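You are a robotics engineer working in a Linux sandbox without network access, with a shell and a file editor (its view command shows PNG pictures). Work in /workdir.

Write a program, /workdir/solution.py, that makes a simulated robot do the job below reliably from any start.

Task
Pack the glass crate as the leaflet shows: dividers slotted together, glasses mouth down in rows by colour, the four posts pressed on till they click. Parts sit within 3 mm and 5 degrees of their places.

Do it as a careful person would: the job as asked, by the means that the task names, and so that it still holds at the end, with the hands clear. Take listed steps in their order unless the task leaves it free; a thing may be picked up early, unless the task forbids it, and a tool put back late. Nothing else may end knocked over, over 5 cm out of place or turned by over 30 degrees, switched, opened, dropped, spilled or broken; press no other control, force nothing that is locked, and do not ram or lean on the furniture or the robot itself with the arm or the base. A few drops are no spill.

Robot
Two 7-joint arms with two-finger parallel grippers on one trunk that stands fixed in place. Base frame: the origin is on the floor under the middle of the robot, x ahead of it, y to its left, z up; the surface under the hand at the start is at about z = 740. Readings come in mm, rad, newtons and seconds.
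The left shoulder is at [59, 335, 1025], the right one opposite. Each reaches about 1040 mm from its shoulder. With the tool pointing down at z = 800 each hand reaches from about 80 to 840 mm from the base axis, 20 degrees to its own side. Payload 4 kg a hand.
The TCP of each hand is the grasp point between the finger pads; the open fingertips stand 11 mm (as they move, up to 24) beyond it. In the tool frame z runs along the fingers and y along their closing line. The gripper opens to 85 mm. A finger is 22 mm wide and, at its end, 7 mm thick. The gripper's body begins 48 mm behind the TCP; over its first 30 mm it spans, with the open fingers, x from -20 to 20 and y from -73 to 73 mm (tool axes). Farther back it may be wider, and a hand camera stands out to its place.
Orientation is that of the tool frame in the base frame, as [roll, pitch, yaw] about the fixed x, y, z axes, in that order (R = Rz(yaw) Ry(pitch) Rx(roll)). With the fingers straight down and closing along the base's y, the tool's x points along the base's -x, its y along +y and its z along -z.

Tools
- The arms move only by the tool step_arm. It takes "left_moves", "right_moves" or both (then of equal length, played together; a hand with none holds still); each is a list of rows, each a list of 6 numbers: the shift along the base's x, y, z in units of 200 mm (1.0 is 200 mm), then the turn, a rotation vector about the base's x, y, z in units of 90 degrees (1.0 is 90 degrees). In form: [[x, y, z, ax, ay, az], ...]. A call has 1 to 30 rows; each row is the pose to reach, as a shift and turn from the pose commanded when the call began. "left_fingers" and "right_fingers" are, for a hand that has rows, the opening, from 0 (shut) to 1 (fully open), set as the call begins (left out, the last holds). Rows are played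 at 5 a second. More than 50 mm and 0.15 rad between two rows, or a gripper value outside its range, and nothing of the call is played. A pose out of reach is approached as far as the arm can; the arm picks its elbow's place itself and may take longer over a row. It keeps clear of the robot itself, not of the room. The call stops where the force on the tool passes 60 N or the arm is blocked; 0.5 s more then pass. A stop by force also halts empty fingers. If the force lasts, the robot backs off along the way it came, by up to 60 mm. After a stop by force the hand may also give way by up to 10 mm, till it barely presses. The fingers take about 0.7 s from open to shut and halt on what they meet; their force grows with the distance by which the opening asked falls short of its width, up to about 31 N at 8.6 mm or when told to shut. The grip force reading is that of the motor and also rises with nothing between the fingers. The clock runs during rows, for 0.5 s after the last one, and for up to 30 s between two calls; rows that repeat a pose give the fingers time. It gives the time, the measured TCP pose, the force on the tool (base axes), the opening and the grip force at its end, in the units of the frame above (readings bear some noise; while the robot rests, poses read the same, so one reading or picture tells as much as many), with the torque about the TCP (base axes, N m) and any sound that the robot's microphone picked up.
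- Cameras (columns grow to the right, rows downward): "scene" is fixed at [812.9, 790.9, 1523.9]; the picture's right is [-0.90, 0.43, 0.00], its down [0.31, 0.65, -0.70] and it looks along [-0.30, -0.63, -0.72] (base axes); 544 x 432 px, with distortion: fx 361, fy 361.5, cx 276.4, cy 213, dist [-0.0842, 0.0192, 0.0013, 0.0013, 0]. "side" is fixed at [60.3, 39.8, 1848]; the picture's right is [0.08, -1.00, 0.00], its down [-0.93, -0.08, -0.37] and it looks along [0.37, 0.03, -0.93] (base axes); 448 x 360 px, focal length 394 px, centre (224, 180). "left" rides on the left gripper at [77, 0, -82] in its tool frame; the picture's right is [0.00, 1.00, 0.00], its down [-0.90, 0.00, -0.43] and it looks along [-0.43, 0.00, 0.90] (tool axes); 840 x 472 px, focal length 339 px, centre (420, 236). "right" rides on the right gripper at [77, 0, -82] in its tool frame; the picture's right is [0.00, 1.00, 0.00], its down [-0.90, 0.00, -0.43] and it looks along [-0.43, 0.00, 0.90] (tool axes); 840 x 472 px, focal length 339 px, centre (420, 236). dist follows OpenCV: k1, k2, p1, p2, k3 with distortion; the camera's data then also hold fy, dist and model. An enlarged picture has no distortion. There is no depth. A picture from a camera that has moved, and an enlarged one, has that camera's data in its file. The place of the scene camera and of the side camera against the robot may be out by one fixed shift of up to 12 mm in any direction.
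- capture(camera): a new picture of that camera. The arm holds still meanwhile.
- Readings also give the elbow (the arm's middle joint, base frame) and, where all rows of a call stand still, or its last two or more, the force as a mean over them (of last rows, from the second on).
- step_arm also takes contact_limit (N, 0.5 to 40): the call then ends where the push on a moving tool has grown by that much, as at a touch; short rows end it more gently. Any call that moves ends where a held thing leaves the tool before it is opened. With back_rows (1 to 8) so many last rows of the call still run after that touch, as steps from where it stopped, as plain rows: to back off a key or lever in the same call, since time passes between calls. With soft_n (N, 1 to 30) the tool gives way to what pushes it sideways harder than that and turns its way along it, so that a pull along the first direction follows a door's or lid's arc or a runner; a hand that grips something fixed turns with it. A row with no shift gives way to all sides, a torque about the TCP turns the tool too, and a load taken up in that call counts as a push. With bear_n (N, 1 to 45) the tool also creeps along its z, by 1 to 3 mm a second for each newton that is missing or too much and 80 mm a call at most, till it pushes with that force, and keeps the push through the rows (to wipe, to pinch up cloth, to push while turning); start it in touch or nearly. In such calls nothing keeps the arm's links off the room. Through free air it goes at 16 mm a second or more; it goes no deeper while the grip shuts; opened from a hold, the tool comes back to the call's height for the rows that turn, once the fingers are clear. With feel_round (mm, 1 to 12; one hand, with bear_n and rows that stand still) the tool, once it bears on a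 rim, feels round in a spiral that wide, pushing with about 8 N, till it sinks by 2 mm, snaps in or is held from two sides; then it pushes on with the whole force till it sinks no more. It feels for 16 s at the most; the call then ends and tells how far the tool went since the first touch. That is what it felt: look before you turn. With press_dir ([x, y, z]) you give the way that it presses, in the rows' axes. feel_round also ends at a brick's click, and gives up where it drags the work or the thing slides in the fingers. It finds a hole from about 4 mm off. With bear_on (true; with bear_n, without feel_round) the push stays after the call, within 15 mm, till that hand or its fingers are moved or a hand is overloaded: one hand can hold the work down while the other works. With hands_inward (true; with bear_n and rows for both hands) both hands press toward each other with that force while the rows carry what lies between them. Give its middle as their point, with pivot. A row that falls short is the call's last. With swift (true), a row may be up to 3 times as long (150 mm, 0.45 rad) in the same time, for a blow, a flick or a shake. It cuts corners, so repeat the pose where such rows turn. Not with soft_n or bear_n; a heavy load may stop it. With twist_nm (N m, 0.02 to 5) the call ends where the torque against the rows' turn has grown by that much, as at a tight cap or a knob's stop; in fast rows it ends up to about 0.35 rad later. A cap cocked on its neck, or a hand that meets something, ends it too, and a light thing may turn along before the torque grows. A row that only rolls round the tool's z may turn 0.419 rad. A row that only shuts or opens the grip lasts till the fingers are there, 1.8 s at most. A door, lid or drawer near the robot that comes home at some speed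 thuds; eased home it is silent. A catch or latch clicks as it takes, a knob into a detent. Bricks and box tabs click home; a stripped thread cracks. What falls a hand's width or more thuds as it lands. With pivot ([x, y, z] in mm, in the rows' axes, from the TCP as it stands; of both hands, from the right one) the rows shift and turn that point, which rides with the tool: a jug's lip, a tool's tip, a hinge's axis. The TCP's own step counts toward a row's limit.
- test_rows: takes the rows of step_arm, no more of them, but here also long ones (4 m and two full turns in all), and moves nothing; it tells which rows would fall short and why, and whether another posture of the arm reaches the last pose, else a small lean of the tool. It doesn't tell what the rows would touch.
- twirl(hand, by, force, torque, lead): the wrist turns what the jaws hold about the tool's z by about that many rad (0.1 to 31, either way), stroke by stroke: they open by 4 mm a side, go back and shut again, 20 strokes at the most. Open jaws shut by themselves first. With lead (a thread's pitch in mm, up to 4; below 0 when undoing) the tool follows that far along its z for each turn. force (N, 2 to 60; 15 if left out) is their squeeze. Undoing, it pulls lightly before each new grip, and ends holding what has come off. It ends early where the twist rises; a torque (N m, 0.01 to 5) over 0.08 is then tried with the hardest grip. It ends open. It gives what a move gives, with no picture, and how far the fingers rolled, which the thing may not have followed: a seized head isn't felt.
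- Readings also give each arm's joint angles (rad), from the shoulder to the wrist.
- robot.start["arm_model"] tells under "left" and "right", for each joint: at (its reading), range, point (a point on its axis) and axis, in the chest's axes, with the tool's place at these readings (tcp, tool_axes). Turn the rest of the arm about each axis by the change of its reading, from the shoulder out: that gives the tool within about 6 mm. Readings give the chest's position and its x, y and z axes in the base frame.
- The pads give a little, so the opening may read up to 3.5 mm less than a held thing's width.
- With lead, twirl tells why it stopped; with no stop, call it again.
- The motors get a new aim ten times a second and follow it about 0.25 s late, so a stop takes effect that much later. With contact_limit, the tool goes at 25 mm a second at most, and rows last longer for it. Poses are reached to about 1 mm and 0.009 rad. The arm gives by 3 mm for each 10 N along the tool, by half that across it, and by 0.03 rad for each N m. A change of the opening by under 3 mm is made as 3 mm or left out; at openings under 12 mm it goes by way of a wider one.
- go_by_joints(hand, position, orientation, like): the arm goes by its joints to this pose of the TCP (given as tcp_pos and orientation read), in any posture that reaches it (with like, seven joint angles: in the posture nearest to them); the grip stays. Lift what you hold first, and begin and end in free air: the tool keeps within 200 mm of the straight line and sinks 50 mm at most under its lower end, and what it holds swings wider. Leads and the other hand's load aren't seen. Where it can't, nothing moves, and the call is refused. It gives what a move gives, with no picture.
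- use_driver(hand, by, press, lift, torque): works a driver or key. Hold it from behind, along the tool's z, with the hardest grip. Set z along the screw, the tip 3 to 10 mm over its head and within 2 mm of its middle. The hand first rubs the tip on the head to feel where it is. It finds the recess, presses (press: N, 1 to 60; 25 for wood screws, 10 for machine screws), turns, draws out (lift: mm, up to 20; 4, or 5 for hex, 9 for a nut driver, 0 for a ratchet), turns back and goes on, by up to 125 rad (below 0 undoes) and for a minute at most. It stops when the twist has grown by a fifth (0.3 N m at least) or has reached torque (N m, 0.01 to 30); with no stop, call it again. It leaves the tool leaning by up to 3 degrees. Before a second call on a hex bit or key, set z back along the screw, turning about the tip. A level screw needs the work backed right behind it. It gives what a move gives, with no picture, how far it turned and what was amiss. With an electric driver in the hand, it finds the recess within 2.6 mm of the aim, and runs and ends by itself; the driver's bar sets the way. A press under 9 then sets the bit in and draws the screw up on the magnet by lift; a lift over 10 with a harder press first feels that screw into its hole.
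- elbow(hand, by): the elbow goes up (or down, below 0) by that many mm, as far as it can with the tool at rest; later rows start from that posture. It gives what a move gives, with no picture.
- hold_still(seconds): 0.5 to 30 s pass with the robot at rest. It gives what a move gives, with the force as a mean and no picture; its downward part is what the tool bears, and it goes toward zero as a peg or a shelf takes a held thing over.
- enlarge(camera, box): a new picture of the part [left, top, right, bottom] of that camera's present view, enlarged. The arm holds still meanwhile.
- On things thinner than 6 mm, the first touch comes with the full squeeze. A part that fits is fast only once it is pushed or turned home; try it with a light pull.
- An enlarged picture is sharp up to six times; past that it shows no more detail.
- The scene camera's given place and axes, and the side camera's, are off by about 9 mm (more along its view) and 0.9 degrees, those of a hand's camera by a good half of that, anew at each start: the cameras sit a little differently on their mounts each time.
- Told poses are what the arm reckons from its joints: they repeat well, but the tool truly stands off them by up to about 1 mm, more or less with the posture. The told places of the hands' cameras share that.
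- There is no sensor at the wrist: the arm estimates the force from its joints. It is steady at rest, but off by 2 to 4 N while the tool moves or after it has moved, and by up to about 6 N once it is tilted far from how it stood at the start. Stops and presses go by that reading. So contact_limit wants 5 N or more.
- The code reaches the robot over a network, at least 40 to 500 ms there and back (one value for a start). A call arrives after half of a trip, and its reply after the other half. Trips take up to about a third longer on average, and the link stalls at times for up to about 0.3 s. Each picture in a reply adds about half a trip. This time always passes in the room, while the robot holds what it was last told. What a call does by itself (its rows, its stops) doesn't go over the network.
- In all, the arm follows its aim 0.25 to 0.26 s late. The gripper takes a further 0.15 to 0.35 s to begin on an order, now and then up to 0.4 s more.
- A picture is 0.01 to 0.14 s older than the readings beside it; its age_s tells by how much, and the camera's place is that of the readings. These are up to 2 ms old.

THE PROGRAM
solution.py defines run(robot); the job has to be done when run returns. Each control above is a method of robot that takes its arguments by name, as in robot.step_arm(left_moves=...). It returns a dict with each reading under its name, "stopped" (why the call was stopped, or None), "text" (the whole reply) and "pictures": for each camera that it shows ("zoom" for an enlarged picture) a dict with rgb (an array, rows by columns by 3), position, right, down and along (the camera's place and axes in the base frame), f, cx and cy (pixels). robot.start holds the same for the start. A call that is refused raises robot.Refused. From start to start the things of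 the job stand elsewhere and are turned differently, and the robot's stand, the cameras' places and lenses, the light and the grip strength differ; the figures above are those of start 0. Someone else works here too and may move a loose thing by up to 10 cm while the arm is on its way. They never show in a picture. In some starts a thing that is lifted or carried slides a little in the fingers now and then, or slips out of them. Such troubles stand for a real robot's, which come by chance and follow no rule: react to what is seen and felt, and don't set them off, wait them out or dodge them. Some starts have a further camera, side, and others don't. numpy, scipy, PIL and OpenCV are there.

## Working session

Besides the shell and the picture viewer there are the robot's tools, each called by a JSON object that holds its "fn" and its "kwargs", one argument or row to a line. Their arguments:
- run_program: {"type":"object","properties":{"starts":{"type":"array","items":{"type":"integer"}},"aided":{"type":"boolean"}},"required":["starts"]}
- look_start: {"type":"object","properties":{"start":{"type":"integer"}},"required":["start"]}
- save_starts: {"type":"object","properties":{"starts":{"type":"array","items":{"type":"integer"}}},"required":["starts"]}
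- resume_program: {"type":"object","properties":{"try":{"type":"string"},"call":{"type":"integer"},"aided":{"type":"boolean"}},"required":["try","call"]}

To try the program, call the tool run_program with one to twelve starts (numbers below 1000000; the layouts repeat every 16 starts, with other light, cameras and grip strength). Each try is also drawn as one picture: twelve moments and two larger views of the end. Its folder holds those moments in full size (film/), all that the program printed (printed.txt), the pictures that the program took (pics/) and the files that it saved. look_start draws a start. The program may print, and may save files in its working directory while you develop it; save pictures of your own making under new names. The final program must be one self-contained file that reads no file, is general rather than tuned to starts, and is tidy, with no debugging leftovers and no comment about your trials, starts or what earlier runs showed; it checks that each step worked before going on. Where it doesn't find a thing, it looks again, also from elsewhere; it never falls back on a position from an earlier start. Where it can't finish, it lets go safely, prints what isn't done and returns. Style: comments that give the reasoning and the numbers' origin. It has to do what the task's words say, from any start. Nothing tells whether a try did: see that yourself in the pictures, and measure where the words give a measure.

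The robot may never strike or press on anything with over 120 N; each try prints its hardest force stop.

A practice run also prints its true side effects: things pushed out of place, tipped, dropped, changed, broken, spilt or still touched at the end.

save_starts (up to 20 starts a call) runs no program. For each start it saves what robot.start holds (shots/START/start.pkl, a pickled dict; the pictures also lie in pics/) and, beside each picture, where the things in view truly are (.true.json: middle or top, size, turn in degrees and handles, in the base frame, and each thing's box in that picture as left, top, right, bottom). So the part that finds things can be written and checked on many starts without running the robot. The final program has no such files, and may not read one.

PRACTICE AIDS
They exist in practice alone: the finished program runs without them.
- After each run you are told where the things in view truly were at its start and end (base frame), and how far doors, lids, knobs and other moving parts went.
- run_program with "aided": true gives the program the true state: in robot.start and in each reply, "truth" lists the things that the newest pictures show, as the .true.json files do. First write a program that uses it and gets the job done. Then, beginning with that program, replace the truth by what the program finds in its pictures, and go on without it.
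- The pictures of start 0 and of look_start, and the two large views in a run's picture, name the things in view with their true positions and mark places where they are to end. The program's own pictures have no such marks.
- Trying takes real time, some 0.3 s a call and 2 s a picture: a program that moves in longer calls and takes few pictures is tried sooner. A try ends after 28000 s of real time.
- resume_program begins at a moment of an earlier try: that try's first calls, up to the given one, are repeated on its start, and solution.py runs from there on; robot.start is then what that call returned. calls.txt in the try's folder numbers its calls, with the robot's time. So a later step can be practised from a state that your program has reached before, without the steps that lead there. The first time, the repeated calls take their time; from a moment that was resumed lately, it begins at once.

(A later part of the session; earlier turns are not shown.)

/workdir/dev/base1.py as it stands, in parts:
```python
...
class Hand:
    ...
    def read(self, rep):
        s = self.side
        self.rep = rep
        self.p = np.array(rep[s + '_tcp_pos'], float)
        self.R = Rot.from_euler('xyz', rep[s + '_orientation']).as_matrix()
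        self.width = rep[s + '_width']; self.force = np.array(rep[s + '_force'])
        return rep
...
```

View /workdir/tmp/a.png

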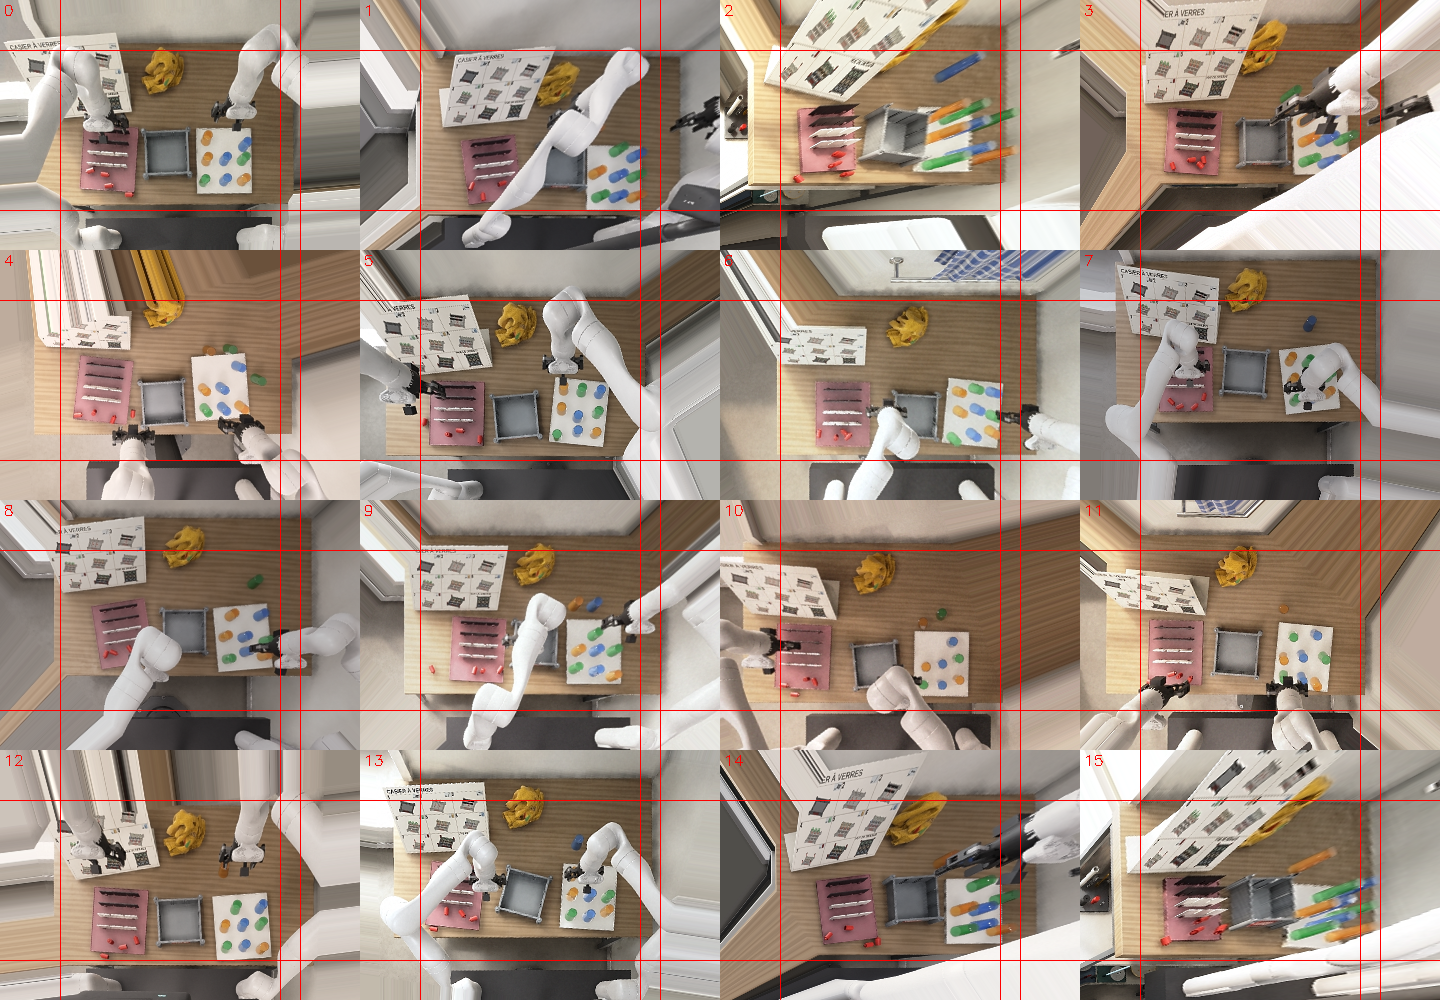

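```bash
cd /workdir; df -h . | tail -1; cat > dev/p1_base.py <<'E'
"""Packs the glass crate: dividers, glasses by colour, stacking posts.

Lengths are in mm, angles in degrees, forces in N, and places in the base frame
unless a comment says otherwise.
"""
import itertools

import cv2
import numpy as np
from scipy.spatial.transform import Rotation

# ---------------------------------------------------------------------------
# The robot (from its data sheet, and from pictures of one hand by the other)
# ---------------------------------------------------------------------------
TABLE = 740.0
FULLY_OPEN = 85.0
SHOULDER = {"left": np.array([59.0, 335.0, 1025.0]), "right": np.array([59.0, -335.0, 1025.0])}
WRIST_BACK = 310.0          # wrist joint to TCP, by the arm's model
CAMERA_PLACE = np.array([77.0, 0.0, -81.0])                       # tool frame
CAMERA_AXES = np.array([[0.0, 1.0, 0.0], [-0.9024, 0.0, -0.431], [-0.431, 0.0, 0.9024]])
PAD_HALF_WIDTH = 11.0
PAD_LENGTH = 37.5
UP = np.array([0.0, 0.0, 1.0])


def turn_z(angle):
    c, s = np.cos(np.radians(angle)), np.sin(np.radians(angle))
    return np.array([[c, -s, 0.0], [s, c, 0.0], [0.0, 0.0, 1.0]])


def turn_y(angle):
    c, s = np.cos(np.radians(angle)), np.sin(np.radians(angle))
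    return np.array([[c, 0.0, s], [0.0, 1.0, 0.0], [-s, 0.0, c]])


def heading(angle):
    """The level unit vector at this angle from the base's x."""
    return turn_z(angle)[:, 0]


def bearing(vector):
    return np.degrees(np.arctan2(vector[1], vector[0]))


def wrapped(angle, period=360.0):
    return (angle + period / 2) % period - period / 2


def unit(vectors):
    return vectors / np.maximum(np.linalg.norm(vectors, axis=-1, keepdims=True), 1e-9)


def apart(a, b):
    """The level distance between two places."""
    return float(np.hypot(a[0] - b[0], a[1] - b[1]))


def tool_axes(yaw, tilt=0.0):
    """The tool pointing down, its camera looking toward `yaw`. A tilt above 0 swings the
    fingers toward that side about their closing line, which puts the camera low."""
    return turn_z(yaw) @ turn_y(-tilt) @ np.diag([-1.0, 1.0, -1.0])


def fingertip(opening):
    """How far the tips stand beyond the TCP: 11 mm open and 24 mm shut, on a 57 mm link."""
    return 24.2 - 57.0 + np.sqrt(57.0 ** 2 - (opening / 2 - 5.5) ** 2)


E
cat > dev/p2_edges.py <<'E'
# ---------------------------------------------------------------------------
# Pictures, and fitting the edges of a known shape to them
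#
# A shape's edges are an array of N x 3 x 3: for each sample its place, its
# direction, and the way to its brighter side (zero if either may be brighter).
# ---------------------------------------------------------------------------
def line(start, end, count, brighter=(0.0, 0.0, 0.0)):
    start, end = np.array(start, float), np.array(end, float)
    edges = np.empty((count, 3, 3))
    edges[:, 0] = np.linspace(start, end, count)
    edges[:, 1] = unit(end - start)
    edges[:, 2] = brighter
    return edges


def arc(centre, radius, angles, inside=0.0):
    """Samples of a level circle; `inside` is 1 where the inside is the brighter side."""
    a = np.radians(angles)
    out = np.stack([np.cos(a), np.sin(a), 0 * a], axis=1)
    along = np.stack([-np.sin(a), np.cos(a), 0 * a], axis=1)
    return np.stack([np.asarray(centre, float) + radius * out, along, -inside * out], axis=1)


def placed(edges, axes, origin):
    edges = edges @ axes.T
    edges[:, 0] += origin
    return edges


def box_corners(xs, ys, zs):
    return np.array(list(itertools.product(xs, ys, zs)), float)


def pick(image, uv):
    """Values at picture places; a pixel's middle lies at its index plus a half."""
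    uv = np.asarray(uv, np.float32).reshape(uv.shape[0], -1, 2) - np.float32(0.5)
    return cv2.remap(image, uv, None, cv2.INTER_LINEAR, borderMode=cv2.BORDER_REPLICATE)


def edge_strength(step, signed):
    """The rise of the first channel where the brighter side is known, else any change."""
    return np.where(signed, np.maximum(step[..., 0], 0.0), np.linalg.norm(step, axis=-1))


class View:
    """A picture of a hand's camera, tied to the pose that the tool had."""

    def __init__(self, picture, tcp, axes, opening, mount):
        self.rgb = np.ascontiguousarray(picture["rgb"])
        self.focus = picture["f"]
        self.middle = np.array([picture["cx"], picture["cy"]], float)
        self.tcp, self.axes, self.opening = tcp, axes, opening
        self.channels = {}
        self.remount(mount)
        self.unveil()

    def remount(self, mount):
        """`mount` is the camera's shift (tool axes) and turn (its own axes) from nominal."""
        self.eye = self.tcp + self.axes @ (CAMERA_PLACE + mount[:3])
        turn = Rotation.from_rotvec(mount[3:6], degrees=True).as_matrix()
        self.to_camera = turn @ CAMERA_AXES @ self.axes.T

    def project(self, points):
        q = (points - self.eye) @ self.to_camera.T
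        return self.middle + self.focus * q[..., :2] / np.maximum(q[..., 2:], 1.0)

    def from_tool(self, points):
        return points @ self.axes.T + self.tcp

    def unveil(self):
        """Counts the whole picture as seen, but for its border."""
        self.clear = np.zeros(self.rgb.shape[:2], np.uint8)
        self.clear[4:-4, 4:-4] = 1

    def veil(self, points, margin=3):
        """Counts what lies behind the hull of these points as unseen."""
        hull = cv2.convexHull(np.clip(self.project(points), -3000, 3000).astype(np.int32))
        cv2.fillConvexPoly(self.clear, hull, 0)
        cv2.polylines(self.clear, [hull], True, 0, 2 * margin)

    def veil_fingers(self):
        """Each finger as four boxes: pad, its back, the knuckle and the links to the palm."""
        self.unveil()
        half, tip = self.opening / 2, fingertip(self.opening)
        for side in (-1, 1):
            for x, y, z in (((-11, 11), (0, 8), (-38, 0)), ((-9, 9), (7, 14), (-45, -4)),
                            ((-16, 16), (0, 22), (-60, -34)), ((-20, 20), (12, 48), (-75, -42))):
                corners = box_corners(x, side * (half + np.array(y)), tip + np.array(z))
                self.veil(self.from_tool(corners))
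        self.veil(self.from_tool(box_corners((-20, 20), (-60, 60), (-62, -48))))
        return self

    def sees(self, uv):
        rows, columns = self.clear.shape
        u = np.clip(uv[..., 0], 0, columns - 1).astype(int)
        v = np.clip(uv[..., 1], 0, rows - 1).astype(int)
        return self.clear[v, u] > 0

    def channel(self, name):
        """The picture as CIE Lab ("lab"), or in a measure that one kind of part is high in."""
        if name not in self.channels:
            rgb = cv2.GaussianBlur(self.rgb.astype(np.float32), (0, 0), 0.7)
            if name == "lab":
                image = cv2.cvtColor(rgb / 255, cv2.COLOR_RGB2Lab) * np.float32([1, 1.5, 1.5])
            else:
                image = np.zeros_like(rgb)
                image[..., 0] = colour_measure(rgb, name)
            self.channels[name] = image
        return self.channels[name]

    def normals(self, edges):
        """The samples' picture places, their normals toward the brighter side, and whether
        that side is known."""
        uv = self.project(edges[:, 0])
        along = unit(self.project(edges[:, 0] + 0.2 * edges[:, 1]) - uv)
        normal = along[:, ::-1] * [1.0, -1.0]
        toward = self.project(edges[:, 0] + 0.2 * edges[:, 2]) - uv
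        normal[(normal * toward).sum(axis=1) < 0] *= -1
        return uv, normal, edges[:, 2].any(axis=1)

    def find_edges(self, edges, channel, reach):
        """For each sample the best edge within `reach` px across it, nearer ones preferred."""
        uv, normal, signed = self.normals(edges)
        offsets = np.arange(-reach - 1, reach + 1.01, 0.5)
        across = uv[:, None] + normal[:, None] * offsets[:, None]
        along = normal[:, None, ::-1] * [1.0, -1.0]
        profile = sum(pick(self.channel(channel), across + k * along) for k in (-1.5, 0, 1.5)) / 3
        strength = edge_strength(profile[:, 2:] - profile[:, :-2], signed[:, None])
        before, here, after = strength[:, :-2], strength[:, 1:-1], strength[:, 2:]
        offsets = offsets[2:-2]
        merit = here * (here > before) * (here >= after) * np.exp(-(offsets / reach) ** 2)
        n, best = np.arange(len(uv)), merit.argmax(axis=1)
        a, b, c = before[n, best], here[n, best], after[n, best]
        offset = offsets[best] + 0.5 * np.clip(0.5 * (a - c) / np.minimum(a - 2 * b + c, -1e-6), -1, 1)
        seen = self.sees(uv)
        return uv + normal * offset[:, None], normal, seen & (merit[n, best] > 0.9), seen

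    def score_shifts(self, edges, channel, shifts, blur=1.0):
        """How well the picture bears out these edges (0 to 1) when moved by each shift."""
        key = (channel, blur)
        if key not in self.channels:
            image = cv2.GaussianBlur(self.channel(channel), (0, 0), blur)
            self.channels[key] = [cv2.Sobel(image, -1, *d, scale=blur / 8) for d in ((1, 0), (0, 1))]
        dx, dy = self.channels[key]
        _, normal, signed = self.normals(edges)
        normal = normal.astype(np.float32)
        scores = []
        for part in np.array_split(shifts, len(shifts) // 4000 + 1):
            uv = self.project(edges[None, :, 0] + part[:, None])
            rise = edge_strength(pick(dx, uv) * normal[:, :1] + pick(dy, uv) * normal[:, 1:], signed)
            # Strong edges saturate, so that many weak ones beat a few strong; what is
            # out of sight counts like a faint edge.
            scores.append(np.where(self.sees(uv), rise / (rise + 1.5), 0.2).mean(axis=1))
        return np.concatenate(scores)


def grid(*spans):
    """All combinations of (half range, step) for each axis."""
    steps = [np.arange(-(half // step), half // step + 1) * step for half, step in spans]
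    return np.stack(np.meshgrid(*steps, indexing="ij"), axis=-1).reshape(-1, len(spans)).astype(float)


def fit_edges(views, model, guess, spread, channel="lab", reaches=(4, 3, 2, 2)):
    """Adjusts the numbers of model(numbers, view) until its edges lie on the pictures' edges.

    `spread` is how far each number may be off the guess. Returns the numbers and the
    share of the visible samples that lie within a pixel of an edge."""
    x, guess = np.array(guess, float), np.array(guess, float)
    prior = 1.0 / np.square(spread)
    share = 0.0
    for reach in reaches:
        misses, slopes, visible = [], [], 0
        for view in views:
            found, normal, good, seen = view.find_edges(model(x, view), channel, reach)

            def miss(numbers):
                points = model(numbers, view)[:, 0]
                return ((view.project(points) - found) * normal).sum(axis=1)[good]

            nudged = np.array([miss(x + 0.01 * e) for e in np.eye(len(x))]).T
            misses.append(miss(x))
            slopes.append((nudged - misses[-1][:, None]) / 0.01)
            visible += seen.sum()
        misses, slopes = np.concatenate(misses), np.concatenate(slopes)
        step = np.zeros(len(x))
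        for scale in np.geomspace(reach, reach / 4, 6):       # Cauchy weights, drawn ever tighter
            weight = 1.0 / (1.0 + ((misses + slopes @ step) / scale) ** 2)
            weighted = slopes.T * weight
            step = np.linalg.solve(weighted @ slopes + np.diag(prior),
                                   prior * (guess - x) - weighted @ misses)
        x += step
        share = (np.abs(misses + slopes @ step) < 1.0).sum() / max(visible, 0.25 * len(found))
    return x, share


E
cat > dev/p3_crate.py <<'E'
# ---------------------------------------------------------------------------
# The crate, and setting the hand cameras right by it and by the fingers
#
# A crate's pose is (x, y, yaw, z of its foot). In its own frame the label is on
# the wall at -y. Its measures were taken from close pictures.
# ---------------------------------------------------------------------------
WALL_INNER, WALL_OUTER, WALL_TOP = 95.1, 103.6, 46.3
BOSS_AT, BOSS_RADIUS, BOSS_TOP = 105.8, 12.0, 46.4


def crate_shape():
    side = np.concatenate([
        line((-88, WALL_INNER, WALL_TOP), (88, WALL_INNER, WALL_TOP), 30, (0, 1, 0)),
        line((-88, WALL_OUTER, WALL_TOP), (88, WALL_OUTER, WALL_TOP), 30),
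        arc((BOSS_AT, BOSS_AT, BOSS_TOP), BOSS_RADIUS, np.linspace(-60, 150, 18))])
    return np.concatenate([placed(side, turn_z(a), 0.0) for a in (0, 90, 180, 270)])


CRATE_EDGES = crate_shape()


def in_crate(crate, point):
    """A point of the crate's frame, in the base frame."""
    return np.asarray(point, float) @ turn_z(crate[2]).T + [crate[0], crate[1], crate[3]]


def crate_edges(crate, view=None):
    return placed(CRATE_EDGES, turn_z(crate[2]), [crate[0], crate[1], crate[3]])


def plan_points(centre, yaw, half, step, z):
    """A square of level points about `centre`, indexed along the turned x, then y."""
    ticks = np.arange(-half, half + step / 2, step)
    a, b = np.meshgrid(ticks, ticks, indexing="ij")
    return np.stack([a, b, 0 * a], axis=-1) @ turn_z(yaw).T + [centre[0], centre[1], z]


def search_crate(view, centre, span, foot):
    """The likeliest crate within `span` of `centre`, at any yaw, by its square rim: a band
    that is brighter than the inside next to it and has some edge outside."""
    step = 1.5
    inner, outer = int(round(WALL_INNER / step)), int(round(WALL_OUTER / step))
    best = (-1.0, None)
    for yaw in np.arange(-45.0, 45.0, 1.5):
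        points = plan_points(centre, yaw, span + 110, step, foot + WALL_TOP)
        uv = view.project(points)
        plan, seen = pick(view.channel("lab"), uv), view.sees(uv)
        total = 0.0
        for axis in (0, 1):
            rise = np.gradient(plan, axis=axis)
            length = (113, 1) if axis == 0 else (1, 113)      # 170 mm of a wall

            def along_wall(strength):
                return cv2.blur(np.where(seen, strength / (strength + 1.5), 0.15), length)

            any_edge = along_wall(np.linalg.norm(rise, axis=-1))
            for way in (1, -1):
                brighter = along_wall(np.maximum(way * rise[..., 0], 0.0))
                total = total + np.sqrt(np.maximum(np.roll(brighter, -way * inner, axis)
                                                   * np.roll(any_edge, -way * outer, axis), 0))
        total, points = total[outer:-outer, outer:-outer], points[outer:-outer, outer:-outer]
        at = np.unravel_index(total.argmax(), total.shape)
        if total[at] > best[0]:
            best = (total[at], np.array([points[at][0], points[at][1], yaw, foot]))
    return best[1]


def fit_crate(view, guess, span=5.0, rise=0.0):
    """The crate's pose from one picture, within `span` (and `rise` in height) of a guess."""
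    shifts = grid((span, 1.25), (span, 1.25), (rise, 1.5))
    best = (-1.0, guess)
    for turn in (0.0, -0.8, 0.8, -1.6, 1.6):
        turned = guess + [0, 0, turn, 0]
        scores = view.score_shifts(crate_edges(turned)[::2], "lab", shifts)
        if scores.max() > best[0]:
            best = (scores.max(), turned + np.insert(shifts[scores.argmax()], 2, 0.0))
    return fit_edges([view], crate_edges, best[1], (3, 3, 1, 1), reaches=(3, 2.5, 2))


def finger_shape(opening, shape=(1.0, 7.0, -0.4, 0.0, 0.0)):
    """Each pad has a light strip on the side that faces the camera, between black rubber and
    the black finger. With the pad's outline that shows against any background."""
    half, tip, x = opening / 2, fingertip(opening), PAD_HALF_WIDTH
    inner, outer, face, back, ahead = half + shape[0], half + shape[1], half + shape[2], tip - PAD_LENGTH + shape[3], tip + shape[4]
    finger = np.concatenate([
        line((x, inner, back + 2), (x, inner, tip - 6), 14, (0, 1, 0)),
        line((x, outer, back + 2), (x, outer, tip - 14), 12, (0, -1, 0)),
        line((x, inner + 1, back), (x, outer - 1, back), 6, (0, 0, 1)),
        line((-x, face, back + 6), (-x, face, tip - 6), 10),
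        line((-6, face, ahead), (6, face, ahead), 6),
        line((x - 1.4, inner + 0.5, ahead - 1.0), (x - 1.4, outer - 1, ahead - 1.0), 6)])
    return np.concatenate([finger, finger * [1, -1, 1]])


def finger_edges(view):
    return placed(finger_shape(view.opening), view.axes, view.tcp)


MOUNT_SPREAD = (8, 8, 12, 0.6, 0.6, 0.6)


def mount_by_fingers(views):
    """The camera's mount from where the open fingers show in its pictures. The mount is
    good to about 5 mm across the view and 12 mm along it, so the search spans 3 times that."""
    for view in views:
        view.remount(np.zeros(6))
        view.unveil()
    shift = np.zeros(3)
    for shifts, blur in ((grid((16, 1.0), (16, 1.0), (36, 3.0)), 2.0),
                         (grid((1.5, 0.3), (1.5, 0.3), (4, 1.0)), 1.0)):
        shifts = shift + shifts @ CAMERA_AXES
        scores = sum(view.score_shifts(finger_edges(view), "lab", -shifts @ view.axes.T, blur)
                     for view in views)
        shift = shifts[scores.argmax()]

    def model(mount, view):
        view.remount(mount)
        return finger_edges(view)

    return fit_edges(views, model, np.r_[shift, 0, 0, 0], MOUNT_SPREAD)


E
cat > dev/t_mount.py <<'E'
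import sys,pickle,time
exec(''.join(open(f'/workdir/dev/{p}.py').read() for p in('p1_base','p2_edges','p3_crate')))
np.set_printoptions(precision=2,suppress=True,linewidth=200)
import json,glob
for s in range(16):
    d=pickle.load(open(f'/workdir/shots/{s}/start.pkl','rb'))
    tr=[t for t in json.load(open(f'/workdir/shots/{s}/pics/000_scene.true.json'))['things'] if t['name']=='glass crate'][0]
    for h in('left','right'):
        v=View(d['pictures'][h],np.array(d[h+'_tcp_pos']),Rotation.from_euler('xyz',d[h+'_orientation']).as_matrix(),d[h+'_width'],np.zeros(6))
        t=time.time(); m,q=mount_by_fingers([v]); v.remount(m); v.veil_fingers(); t1=time.time()
        c=search_crate(v,(500,20),260,740.); t2=time.time(); c2,q2=fit_crate(v,c,5,6)
        e=c2-[*tr['centre'][:2],tr['yaw'],740]; e[2]=wrapped(e[2],90)
        print(s,h,m,round(q,2),e,round(q2,2),'%.1f %.1f %.1f'%(t1-t,t2-t1,time.time()-t2))
E
python3 dev/t_mount.py
```

```text
/dev/vda        252G  1.6G   80G   2% /
0 left [-11.58   0.33   8.24  -0.57   0.43  -0.08] 0.75 [-1.95  0.69 -0.18 -0.17] 0.96 0.5 2.3 0.1
0 right [-4.92 -1.17 14.23 -1.1  -0.08 -0.07] 0.7 [-0.24  0.37 -0.67 -0.22] 0.98 0.4 2.0 0.1
1 left [ 1.3   1.37 -0.98 -0.41  0.34 -0.04] 0.76 [-2.86  0.95  0.25  1.18] 1.0 0.4 2.0 0.1
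1 right [-1.33  0.72 -2.29 -0.38  0.35  0.27] 0.77 [-1.65  1.84 -0.14  1.38] 0.98 0.4 2.2 0.1
2 left [-1.88  4.62 -4.8  -0.51  0.27 -0.02] 0.69 [-0.83  0.39  0.28 -0.78] 0.9 0.3 2.0 0.1
2 right [ 1.58 -0.61 -3.82 -0.62 -0.13  0.15] 0.75 [-3.7  -0.44 -0.05 -2.45] 0.91 0.4 2.0 0.1
3 left [ 0.95  1.33  3.2  -0.87  0.02 -0.01] 0.74 [-3.85 -1.19 -0.59 -0.04] 0.88 0.4 2.2 0.1
3 right [-2.88 -4.    6.01 -0.86 -0.11 -0.48] 0.68 [-2.02 -0.94 -0.72 -0.77] 0.97 0.4 2.3 0.1
4 left [-6.66 -0.57  0.77 -1.15 -0.08 -0.17] 0.77 [-2.5  -0.56 -0.44  0.82] 0.99 0.4 2.3 0.1
4 right [  2.59   0.11 -10.47  -0.74  -0.15   0.22] 0.78 [-1.79 -0.49 -0.7   0.34] 0.86 0.5 2.2 0.1
5 left [-7.98  0.79  2.62 -0.61  0.55 -0.1 ] 0.75 [-3.88  0.23  0.69  0.05] 0.94 0.4 2.1 0.1
5 right [-1.49 -1.42 -6.34 -0.44 -0.24  0.35] 0.73 [-1.67 -0.7   0.35  1.26] 0.96 0.4 2.0 0.1
6 left [ 0.84 -2.34  3.91 -0.45  0.11 -0.6 ] 0.72 [-2.38 -0.29 -0.42  2.49] 0.96 0.4 2.4 0.1
6 right [-4.6  -2.55 -0.9  -0.79 -0.14  0.19] 0.74 [ 1.26  3.28 -0.4  -5.6 ] 0.93 0.4 2.3 0.1
7 left [-3.44  2.97 -9.09 -0.52 -0.02 -0.31] 0.77 [-2.4   0.49  0.37 -2.79] 0.86 0.5 2.3 0.1
7 right [ 8.14  2.62 -5.48 -0.96  0.16 -0.08] 0.77 [-3.58  1.11  0.01 -2.43] 0.9 0.4 2.4 0.1
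8 left [-6.63  1.93  2.25 -0.7   0.01 -0.13] 0.77 [-2.72  0.64 -0.24 -1.32] 1.0 0.4 2.2 0.0
8 right [-2.35 -1.14 -8.   -0.38 -0.06  0.2 ] 0.76 [-3.26  1.18 -0.65 -3.24] 0.82 0.3 2.3 0.1
9 left [ 4.07  1.15 -4.55 -0.62  0.5   0.24] 0.75 [-2.21 -0.33  0.08 -2.07] 0.96 0.4 2.4 0.1
9 right [-2.43 -2.35  7.68 -0.36  0.16  0.23] 0.66 [ 2.17  0.35 -0.37 -0.  ] 0.91 0.4 2.2 0.1
10 left [-6.68 -0.03 -4.72 -0.87 -0.18  0.08] 0.75 [-3.58  0.63 -0.62  2.34] 0.89 0.4 2.3 0.1
10 right [ 4.53  4.6  -9.61 -0.77  0.35  0.23] 0.76 [-4.1  -0.17 -0.61 -1.06] 0.93 0.4 2.3 0.1
11 left [ 0.62 -0.65 -5.36 -0.7   0.36 -0.03] 0.74 [-4.08 -0.06 -0.19 -0.52] 0.85 0.4 2.4 0.1
11 right [-4.97  0.69  6.65 -0.85  0.19  0.42] 0.75 [-3.36 -0.11 -0.41 -1.3 ] 0.88 0.5 2.5 0.1
12 left [  6.03  -1.67 -11.18  -0.23   0.2   -0.2 ] 0.78 [-3.15  0.85  0.21  2.63] 0.98 0.4 2.3 0.1
12 right [-1.76 -1.68 -0.75 -0.84 -0.36 -0.34] 0.74 [-1.94 -0.41 -0.04  1.05] 0.99 0.4 2.4 0.1
13 left [-2.75 -3.88 -3.32 -0.09  0.07  0.07] 0.75 [-0.48 -0.45  0.05 -0.02] 0.96 0.4 2.2 0.1
13 right [ 2.9   2.84 -2.03 -0.48  0.07  0.47] 0.75 [-1.36 -0.11 -0.28 -1.18] 0.98 0.3 1.9 0.1
14 left [-8.12  3.15  3.09 -0.8  -0.42 -0.27] 0.74 [-3.51 -0.75  0.54  0.79] 0.9 0.4 2.4 0.1
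14 right [-4.55  1.47 -1.07 -0.95 -0.04 -0.15] 0.76 [-1.05  0.53  0.08  1.16] 0.93 0.4 2.6 0.1
15 left [-3.28  1.75 -8.97 -0.66 -0.28 -0.13] 0.74 [-2.73  0.33  0.07  1.26] 0.94 0.5 2.2 0.1
15 right [-10.76  -1.47   4.13  -0.49   0.23  -0.09] 0.75 [-2.92 -0.38 -0.07  2.04] 0.97 0.4 2.2 0.1
```

```bash
cd /workdir; cat > dev/p5_hand.py <<'E'
# ---------------------------------------------------------------------------
# Moving a hand
# ---------------------------------------------------------------------------
UPPER_ARM, FOREARM = 421.0, 314.0
TRAVEL_HEIGHT = 900.0       # a held glass hangs 60 mm lower and still clears the others


class Setback(Exception):
    """A step didn't work; it may be tried again."""


class Hand:
    """One arm. Its yaw counts on through the wrist's one turn of travel, whose middle is
    where the camera looks back at the shoulder."""

    def __init__(self, robot, side):
        self.robot, self.side = robot, side
        self.mount = np.zeros(6)
        self.read(robot.start)
        roll = np.degrees(robot.start[side + "_joint angles"][6])
        about = self.middle_yaw(self.tcp) + (roll if side == "right" else -roll)
        self.yaw, self.tilt = about, 0.0
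        self.take_angles()

    def read(self, reply):
        self.reply = reply
        self.tcp = np.array(reply[self.side + "_tcp_pos"], float)
        self.axes = Rotation.from_euler("xyz", reply[self.side + "_orientation"]).as_matrix()
        self.opening = reply[self.side + "_width"]
        self.force = np.array(reply[self.side + "_force"], float)
        return reply

    def take_angles(self):
        """Yaw and tilt as the tool really stands."""
        self.yaw += wrapped(bearing(self.axes[:, 1]) - 90 - self.yaw)
        self.tilt = float(np.degrees(np.arctan2(self.axes[:, 2] @ heading(self.yaw), -self.axes[2, 2])))

    def middle_yaw(self, place):
        return bearing(np.asarray(place) - SHOULDER[self.side]) + 180.0

    def within_travel(self, yaw, place):
        middle = self.middle_yaw(place)
        return middle + wrapped(yaw - middle)

    def strain(self, place, yaw, tilt=0.0):
        """How awkward a pose is: 0 well inside the arm's range, 1 or more at its limits."""
        along = tool_axes(yaw, tilt)[:, 2]
        reach = np.asarray(place) - WRIST_BACK * along - SHOULDER[self.side]
        distance = np.linalg.norm(reach)
        if not 250 < distance < UPPER_ARM + FOREARM:
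            return 9.0
        out = reach / distance
        foot = (distance ** 2 + UPPER_ARM ** 2 - FOREARM ** 2) / (2 * distance)
        elbow = foot * out + np.sqrt(UPPER_ARM ** 2 - foot ** 2) * unit(UP - out[2] * out)
        bend = np.degrees(np.arccos(unit(reach - elbow) @ along))
        roll = abs(wrapped(yaw - self.middle_yaw(place)))
        # The elbow folds to 243 mm, the wrist bends by 117 degrees and rolls by 175.
        return max(0.0, (distance - 660) / 55, (340 - distance) / 65, (bend - 95) / 17,
                   (roll - 120) / 45)

    def play(self, poses, opening=None, **options):
        """One call of step_arm. The rows are counted from the pose as read, which also takes
        out what the last move left over."""
        rows = [[*((place - self.tcp) / 200).tolist(),
                 *(Rotation.from_matrix(axes @ self.axes.T).as_rotvec(degrees=True) / 90).tolist()]
                for place, axes in poses]
        options[self.side + "_moves"] = rows
        if opening is not None:
            options[self.side + "_fingers"] = float(np.clip(opening / FULLY_OPEN, 0, 1))
        return self.read(self.robot.step_arm(**options))

    def go(self, place, yaw=None, tilt=None, opening=None, step=45.0, about=(0.0, 0.0, 0.0), rest=0):
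        """A straight move through free air that starts and ends gently. `about` is the point
        of the tool that goes to `place`."""
        place, about = np.array(place, float), np.array(about, float)
        yaw = self.yaw if yaw is None else self.within_travel(yaw, place)
        tilt = self.tilt if tilt is None else tilt
        start = self.tcp + self.axes @ about
        turning = np.hypot(yaw - self.yaw, tilt - self.tilt)
        way = np.linalg.norm(place - start) + np.radians(turning) * np.linalg.norm(about)
        count = int(np.ceil(max(way / step, turning / 7.5, 1.0)))
        pace = np.r_[0.4, np.ones(count - 1), 0.6, 0.25] if count > 1 else np.array([0.6, 0.4])
        poses = []
        for share in np.cumsum(pace) / pace.sum():
            axes = tool_axes(self.yaw + share * (yaw - self.yaw), self.tilt + share * (tilt - self.tilt))
            poses.append((start + share * (place - start) - axes @ about, axes))
        poses += [poses[-1]] * rest
        # 22 rows keep a call's turn under half a turn, which a rotation vector can hold.
        for part in np.array_split(np.arange(len(poses)), (len(poses) + 21) // 22):
            reply = self.play([poses[i] for i in part], opening)
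            goal, axes = poses[part[-1]]
            askew = np.degrees(Rotation.from_matrix(axes @ self.axes.T).magnitude())
            if reply["stopped"] or np.linalg.norm(goal - self.tcp) > 12 or askew > 3:
                self.yaw += (yaw - self.yaw) * (part[-1] + 1) / len(poses)
                self.take_angles()
                raise Setback(f"the {self.side} arm didn't get there ({reply['stopped'] or 'out of reach'})")
        self.yaw, self.tilt = yaw, tilt

    def look(self):
        picture = self.robot.capture(camera=self.side)["pictures"][self.side]
        return View(picture, self.tcp, self.axes, self.opening, self.mount).veil_fingers()

    def look_from(self, eye, yaw, tilt=0.0, opening=None):
        """Brings the camera to `eye` and takes a picture once the arm is at rest."""
        self.go(eye, yaw, tilt, opening, about=CAMERA_PLACE, rest=2)
        return self.look()


E
cat > dev/dbg.py <<'E'


# ===== development only =====
import pickle as _pk, sys as _sys
np.set_printoptions(precision=2, suppress=True, linewidth=200)
_N = [0]
_TR = {}
def _dump(hand, view, truth, tag):
    _pk.dump(dict(png=cv2.imencode('.png', view.rgb)[1], f=view.focus, c=view.middle, tcp=view.tcp, axes=view.axes, opening=view.opening,
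                  side=hand.side, mount=hand.mount.copy(), truth=truth, tag=tag, time=hand.reply['time_s'], yaw=hand.yaw, tilt=hand.tilt), open('w%03d_%s.pkl' % (_N[0], tag), 'wb'))
    view.number = _N[0]
    _N[0] += 1
def _look(self):
    r = self.robot.capture(camera=self.side)
    view = View(r['pictures'][self.side], self.tcp, self.axes, self.opening, self.mount).veil_fingers()
    f = _sys._getframe(1)
    while f.f_code.co_name in ('look_from', '<listcomp>', 'look_near'): f = f.f_back
    if r.get('truth'): _TR['now'] = r['truth']
    _dump(self, view, r.get('truth'), f.f_code.co_name)
    return view
Hand.look = _look
E
cat > dev/exp5.py <<'E'
def survey(H, poses):
    for e, yaw, tilt in poses:
        try:
            H.look_from(e, yaw, tilt); print(H.side, e, yaw, 'strain %.2f' % H.strain(H.tcp, yaw, tilt), H.reply[H.side + '_elbow'], H.reply[H.side + '_joint angles'])
        except Setback as x: print(x, e, yaw, tilt, H.reply['text'][:200])
def cratev(H, c, poses):
    for yaw, back, up in poses:
        e = np.array([c[0], c[1], 786 + up]) - back * heading(yaw)
        tilt = min((0, -10, 10, -20, 20), key=lambda t: H.strain(e - tool_axes(yaw, t) @ CAMERA_PLACE, yaw, t) + abs(t) / 40)
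        try:
            H.look_from(e, yaw, tilt); print(H.side, e, yaw, tilt, 'strain %.2f' % H.strain(H.tcp, yaw, tilt), H.reply[H.side + '_elbow'], H.reply[H.side + '_joint angles'])
        except Setback as x: print(x, e, yaw, tilt, H.reply['text'][:200])
def near(H, t, yaw, back, z, opening):
    e = np.array([t['centre'][0], t['centre'][1], z]) - back * heading(yaw)
    tilt = min((0, -10, -20, -30), key=lambda t: H.strain(e - tool_axes(yaw, t) @ CAMERA_PLACE, yaw, t) + abs(t) / 40)
    try: H.look_from(e, yaw, tilt, opening)
    except Setback as x: print(x, e, yaw, tilt, H.reply['text'][:200])
def run(robot):
    L, R = Hand(robot, 'left'), Hand(robot, 'right')
    T = robot.start['truth']; ct = [t for t in T if t['name'] == 'glass crate'][0]; c = ct['centre']; cy = wrapped(ct['yaw'], 90)
    for H in (L, R):
        _dump(H, View(robot.start['pictures'][H.side], H.tcp, H.axes, H.opening, H.mount), T, 'start')
    L.go([430, 380, 1050], 90)
    survey(R, [((520, -20, 1120), 270, -5), ((680, -250, 1120), 180, -20), ((520, -380, 1120), 90, -5)])
    cratev(R, c, [(cy + 90, 180, 270), (cy + 180, 70, 190), (cy + 270, 70, 220)])
    for t in [t for t in T if t['name'].endswith('glass')][::2]:
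        near(R, t, R.middle_yaw(t['centre']), 50, 980, 70)
    R.go([400, -280, 1000], 200, 0)
    survey(L, [((430, 120, 1120), 90, -5), ((300, 330, 1120), 30, -10), ((430, 540, 1120), 270, -5)])
    cratev(L, c, [(cy + 270, 180, 270), (cy + 135, 60, 190), (cy, 180, 270)])
    for t in [t for t in T if t['name'].endswith('divider')][:2]:
        near(L, t, t['yaw'] + 180, 77, 960, 30)
    for t in [t for t in T if t['name'].endswith('post')]:
        near(L, t, 120, 50, 940, 50)
E
cat dev/p1_base.py dev/p2_edges.py dev/p3_crate.py dev/p5_hand.py dev/dbg.py dev/exp5.py > solution.py
```

```text
(no output)
```

{"fn": "run_program", "kwargs": {
  "starts": [1,8],
  "aided": true
}}

```text
start 1: the program ran to its end; ended at 106 s after 46 calls; force stops 0; side effects: none; picture: runs/006_start1/film.png
truly, at the start (base frame, mm): glass crate middle [413.0, -106.0, 768.0], turned -91.0 degrees; white divider middle [418.0, 232.0, 766.0], turned -83.0 degrees; black divider middle [527.0, 246.0, 766.0], turned -83.0 degrees; white divider middle [364.0, 225.0, 766.0], turned -83.0 degrees; black divider middle [473.0, 239.0, 766.0], turned -83.0 degrees; green glass middle [263.0, -292.0, 781.0], turned -90.0 degrees; green glass middle [363.0, -469.0, 781.0], turned -90.0 degrees; green glass middle [492.0, -382.0, 781.0], turned -5.0 degrees; orange glass middle [263.0, -468.0, 781.0], turned -90.0 degrees; orange glass middle [379.0, -277.0, 781.0], turned 106.0 degrees; orange glass middle [589.0, -272.0, 773.0], turned 3.0 degrees; blue glass middle [263.0, -380.0, 781.0], turned -90.0 degrees; blue glass middle [363.0, -381.0, 781.0], turned -90.0 degrees; blue glass middle [463.0, -469.0, 781.0], turned -90.0 degrees; stacking post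 middle [316.0, 333.0, 759.0], turned -112.0 degrees; stacking post middle [266.0, 278.0, 759.0], turned 98.0 degrees
truly, at the end (base frame, mm): glass crate middle [413.0, -106.0, 768.0], turned -91.0 degrees; white divider middle [418.0, 232.0, 766.0], turned -83.0 degrees; black divider middle [527.0, 246.0, 766.0], turned -83.0 degrees; white divider middle [364.0, 225.0, 766.0], turned -83.0 degrees; black divider middle [473.0, 239.0, 766.0], turned -83.0 degrees; green glass middle [263.0, -292.0, 781.0], turned -90.0 degrees; green glass middle [363.0, -469.0, 781.0], turned -90.0 degrees; green glass middle [492.0, -382.0, 781.0], turned -5.0 degrees; orange glass middle [263.0, -468.0, 781.0], turned -90.0 degrees; orange glass middle [379.0, -277.0, 781.0], turned 106.0 degrees; orange glass middle [589.0, -272.0, 773.0], turned 3.0 degrees; blue glass middle [263.0, -380.0, 781.0], turned -90.0 degrees; blue glass middle [363.0, -381.0, 781.0], turned -90.0 degrees; blue glass middle [463.0, -469.0, 781.0], turned -90.0 degrees; stacking post middle [316.0, 333.0, 759.0], turned -112.0 degrees; stacking post middle [266.0, 278.0, 759.0], turned 98.0 degrees
right (520, -20, 1120) 270 strain 0.00 [224.0, -201.8, 1391.0] [0.691, 0.51, 0.452, 1.264, -0.305, 1.4, 1.328]
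right (680, -250, 1120) 180 strain 0.00 [229.0, -195.0, 1386.0] [0.712, 0.527, 0.878, 1.478, -0.487, 0.983, 0.234]
right (520, -380, 1120) 90 strain 0.00 [238.0, -144.1, 1358.0] [0.848, 0.642, 1.353, 1.461, -0.552, 1.487, -1.098]
right [ 409.86 -285.97 1056.  ] 89.0 0 strain 0.00 [127.0, -112.0, 1379.0] [1.321, 0.555, 1.494, 1.871, -0.581, 1.276, -1.241]
right [ 482.99 -107.22  976.  ] 179.0 0 strain 0.00 [148.0, -125.0, 1382.0] [1.201, 0.546, 0.913, 1.873, -0.515, 0.981, -0.08]
right [ 414.22  -36.01 1006.  ] 269.0 0 strain 0.00 [165.0, -198.1, 1410.2] [0.934, 0.405, 0.531, 1.82, -0.244, 0.979, 1.251]
left (430, 120, 1120) 90 strain 0.00 [150.1, 319.1, 1436.1] [0.178, 0.218, -0.145, 1.662, -0.054, 1.241, 1.271]
left (300, 330, 1120) 30 strain 0.78 [110.0, 348.8, 1441.9] [-0.258, 0.129, -0.098, 1.803, -0.051, 1.381, 2.791]
left (430, 540, 1120) 270 strain 0.00 [143.9, 365.0, 1436.1] [-0.337, 0.218, -0.045, 1.663, 0.096, 1.246, -1.304]
left [ 416.14   73.97 1056.  ] 269.0 0 strain 0.28 [233.1, 229.0, 1395.0] [0.557, 0.499, -0.314, 1.459, 0.166, 1.208, -2.45]
left [ 454.68 -149.16  976.  ] 134.0 0 strain 0.00 [342.0, 196.1, 1306.9] [0.469, 0.846, -0.843, 1.346, 0.639, 1.23, -0.546]
left [ 233.03 -102.86 1056.  ] -1.0 0 strain 0.02 [370.1, 203.9, 1280.1] [0.417, 0.934, -1.422, 1.377, 0.915, 1.569, 1.412]

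start 8: the program ran to its end; ended at 86 s after 45 calls; force stops 0; side effects: none; picture: runs/006_start8/film.png
truly, at the start (base frame, mm): glass crate middle [596.0, -23.0, 768.0], turned -89.0 degrees; white divider middle [605.0, 281.0, 766.0], turned -81.0 degrees; black divider middle [714.0, 299.0, 766.0], turned -81.0 degrees; white divider middle [551.0, 272.0, 766.0], turned -81.0 degrees; black divider middle [660.0, 290.0, 766.0], turned -81.0 degrees; green glass middle [464.0, -242.0, 781.0], turned -85.0 degrees; green glass middle [552.0, -426.0, 781.0], turned -87.0 degrees; green glass middle [843.0, -374.0, 773.0], turned 155.0 degrees; orange glass middle [479.0, -418.0, 781.0], turned -85.0 degrees; orange glass middle [574.0, -225.0, 781.0], turned -31.0 degrees; orange glass middle [678.0, -256.0, 781.0], turned -136.0 degrees; blue glass middle [500.0, -329.0, 781.0], turned 13.0 degrees; blue glass middle [571.0, -321.0, 781.0], turned -85.0 degrees; blue glass middle [679.0, -400.0, 781.0], turned -85.0 degrees; stacking post middle [484.0, 361.0, 759.0], turned -110.0 degrees; stacking post middle [493.0, 320.0, 759.0], turned 158.0 degrees
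truly, at the end (base frame, mm): glass crate middle [596.0, -23.0, 768.0], turned -89.0 degrees; white divider middle [605.0, 281.0, 766.0], turned -81.0 degrees; black divider middle [714.0, 299.0, 766.0], turned -81.0 degrees; white divider middle [551.0, 272.0, 766.0], turned -81.0 degrees; black divider middle [660.0, 290.0, 766.0], turned -81.0 degrees; green glass middle [464.0, -242.0, 781.0], turned -85.0 degrees; green glass middle [552.0, -426.0, 781.0], turned -87.0 degrees; green glass middle [843.0, -374.0, 773.0], turned 155.0 degrees; orange glass middle [479.0, -418.0, 781.0], turned -85.0 degrees; orange glass middle [574.0, -225.0, 781.0], turned -31.0 degrees; orange glass middle [678.0, -256.0, 781.0], turned -136.0 degrees; blue glass middle [500.0, -329.0, 781.0], turned 13.0 degrees; blue glass middle [571.0, -321.0, 781.0], turned -85.0 degrees; blue glass middle [679.0, -400.0, 781.0], turned -85.0 degrees; stacking post middle [484.0, 361.0, 759.0], turned -110.0 degrees; stacking post middle [493.0, 320.0, 759.0], turned 158.0 degrees
right (520, -20, 1120) 270 strain 0.00 [303.0, -343.1, 1367.9] [-0.021, 0.628, -0.866, 1.239, 0.403, 1.414, 0.789]
right (680, -250, 1120) 180 strain 0.00 [248.0, -351.0, 1401.1] [-0.079, 0.471, -0.386, 1.436, 0.321, 0.944, -0.386]
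right (520, -380, 1120) 90 strain 0.00 [216.1, -324.0, 1416.0] [0.072, 0.38, -0.044, 1.431, 0.106, 1.337, -1.71]
right [ 599.14 -202.97 1056.  ] 91.0 0 strain 0.00 [317.0, -252.9, 1348.9] [0.309, 0.693, -0.103, 1.089, 0.066, 1.363, -1.953]
right [665.99 -21.78 976.  ] 181.0 0 strain 0.00 [369.9, -228.0, 1290.9] [0.337, 0.892, -0.442, 1.031, 0.351, 1.29, -0.71]
right [ 594.78   46.99 1006.  ] 271.0 0 strain 0.00 [392.0, -266.0, 1276.1] [0.211, 0.942, -0.778, 0.97, 0.609, 1.426, 0.752]
left (430, 120, 1120) 90 strain 0.00 [154.1, 337.3, 1434.9] [-0.009, 0.232, -0.391, 1.663, 0.014, 1.229, 1.199]
left (300, 330, 1120) 30 strain 0.78 [107.1, 362.0, 1442.1] [-0.492, 0.14, -0.365, 1.799, -0.019, 1.372, 2.745]
left (430, 540, 1120) 270 strain 0.00 [137.0, 385.0, 1434.8] [-0.557, 0.23, -0.318, 1.658, 0.162, 1.248, -1.374]
left [ 592.86  156.97 1056.  ] 271.0 0 strain 0.00 [340.0, 258.9, 1330.0] [0.269, 0.764, -0.384, 1.0, 0.267, 1.426, -2.185]
left [639.16 -64.68 976.  ] 136.0 0 strain 0.00 [405.0, 240.1, 1248.0] [0.276, 1.023, -0.848, 0.946, 0.705, 1.424, -0.171]
left [ 416.03  -26.14 1056.  ] 1.0 0 strain 0.43 [404.9, 275.0, 1260.0] [0.188, 0.993, -1.347, 1.133, 0.962, 1.639, 1.848]
```

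```bash
cd /workdir; cat >> dev/dbg.py <<'E'
_LOG = open('log.txt', 'w')
_print = print
def print(*a, **k):
    _print(*a, **k, file=_LOG, flush=True)
E
cat dev/p1_base.py dev/p2_edges.py dev/p3_crate.py dev/p5_hand.py dev/dbg.py dev/exp5.py > solution.py
```

```text
(no output)
```

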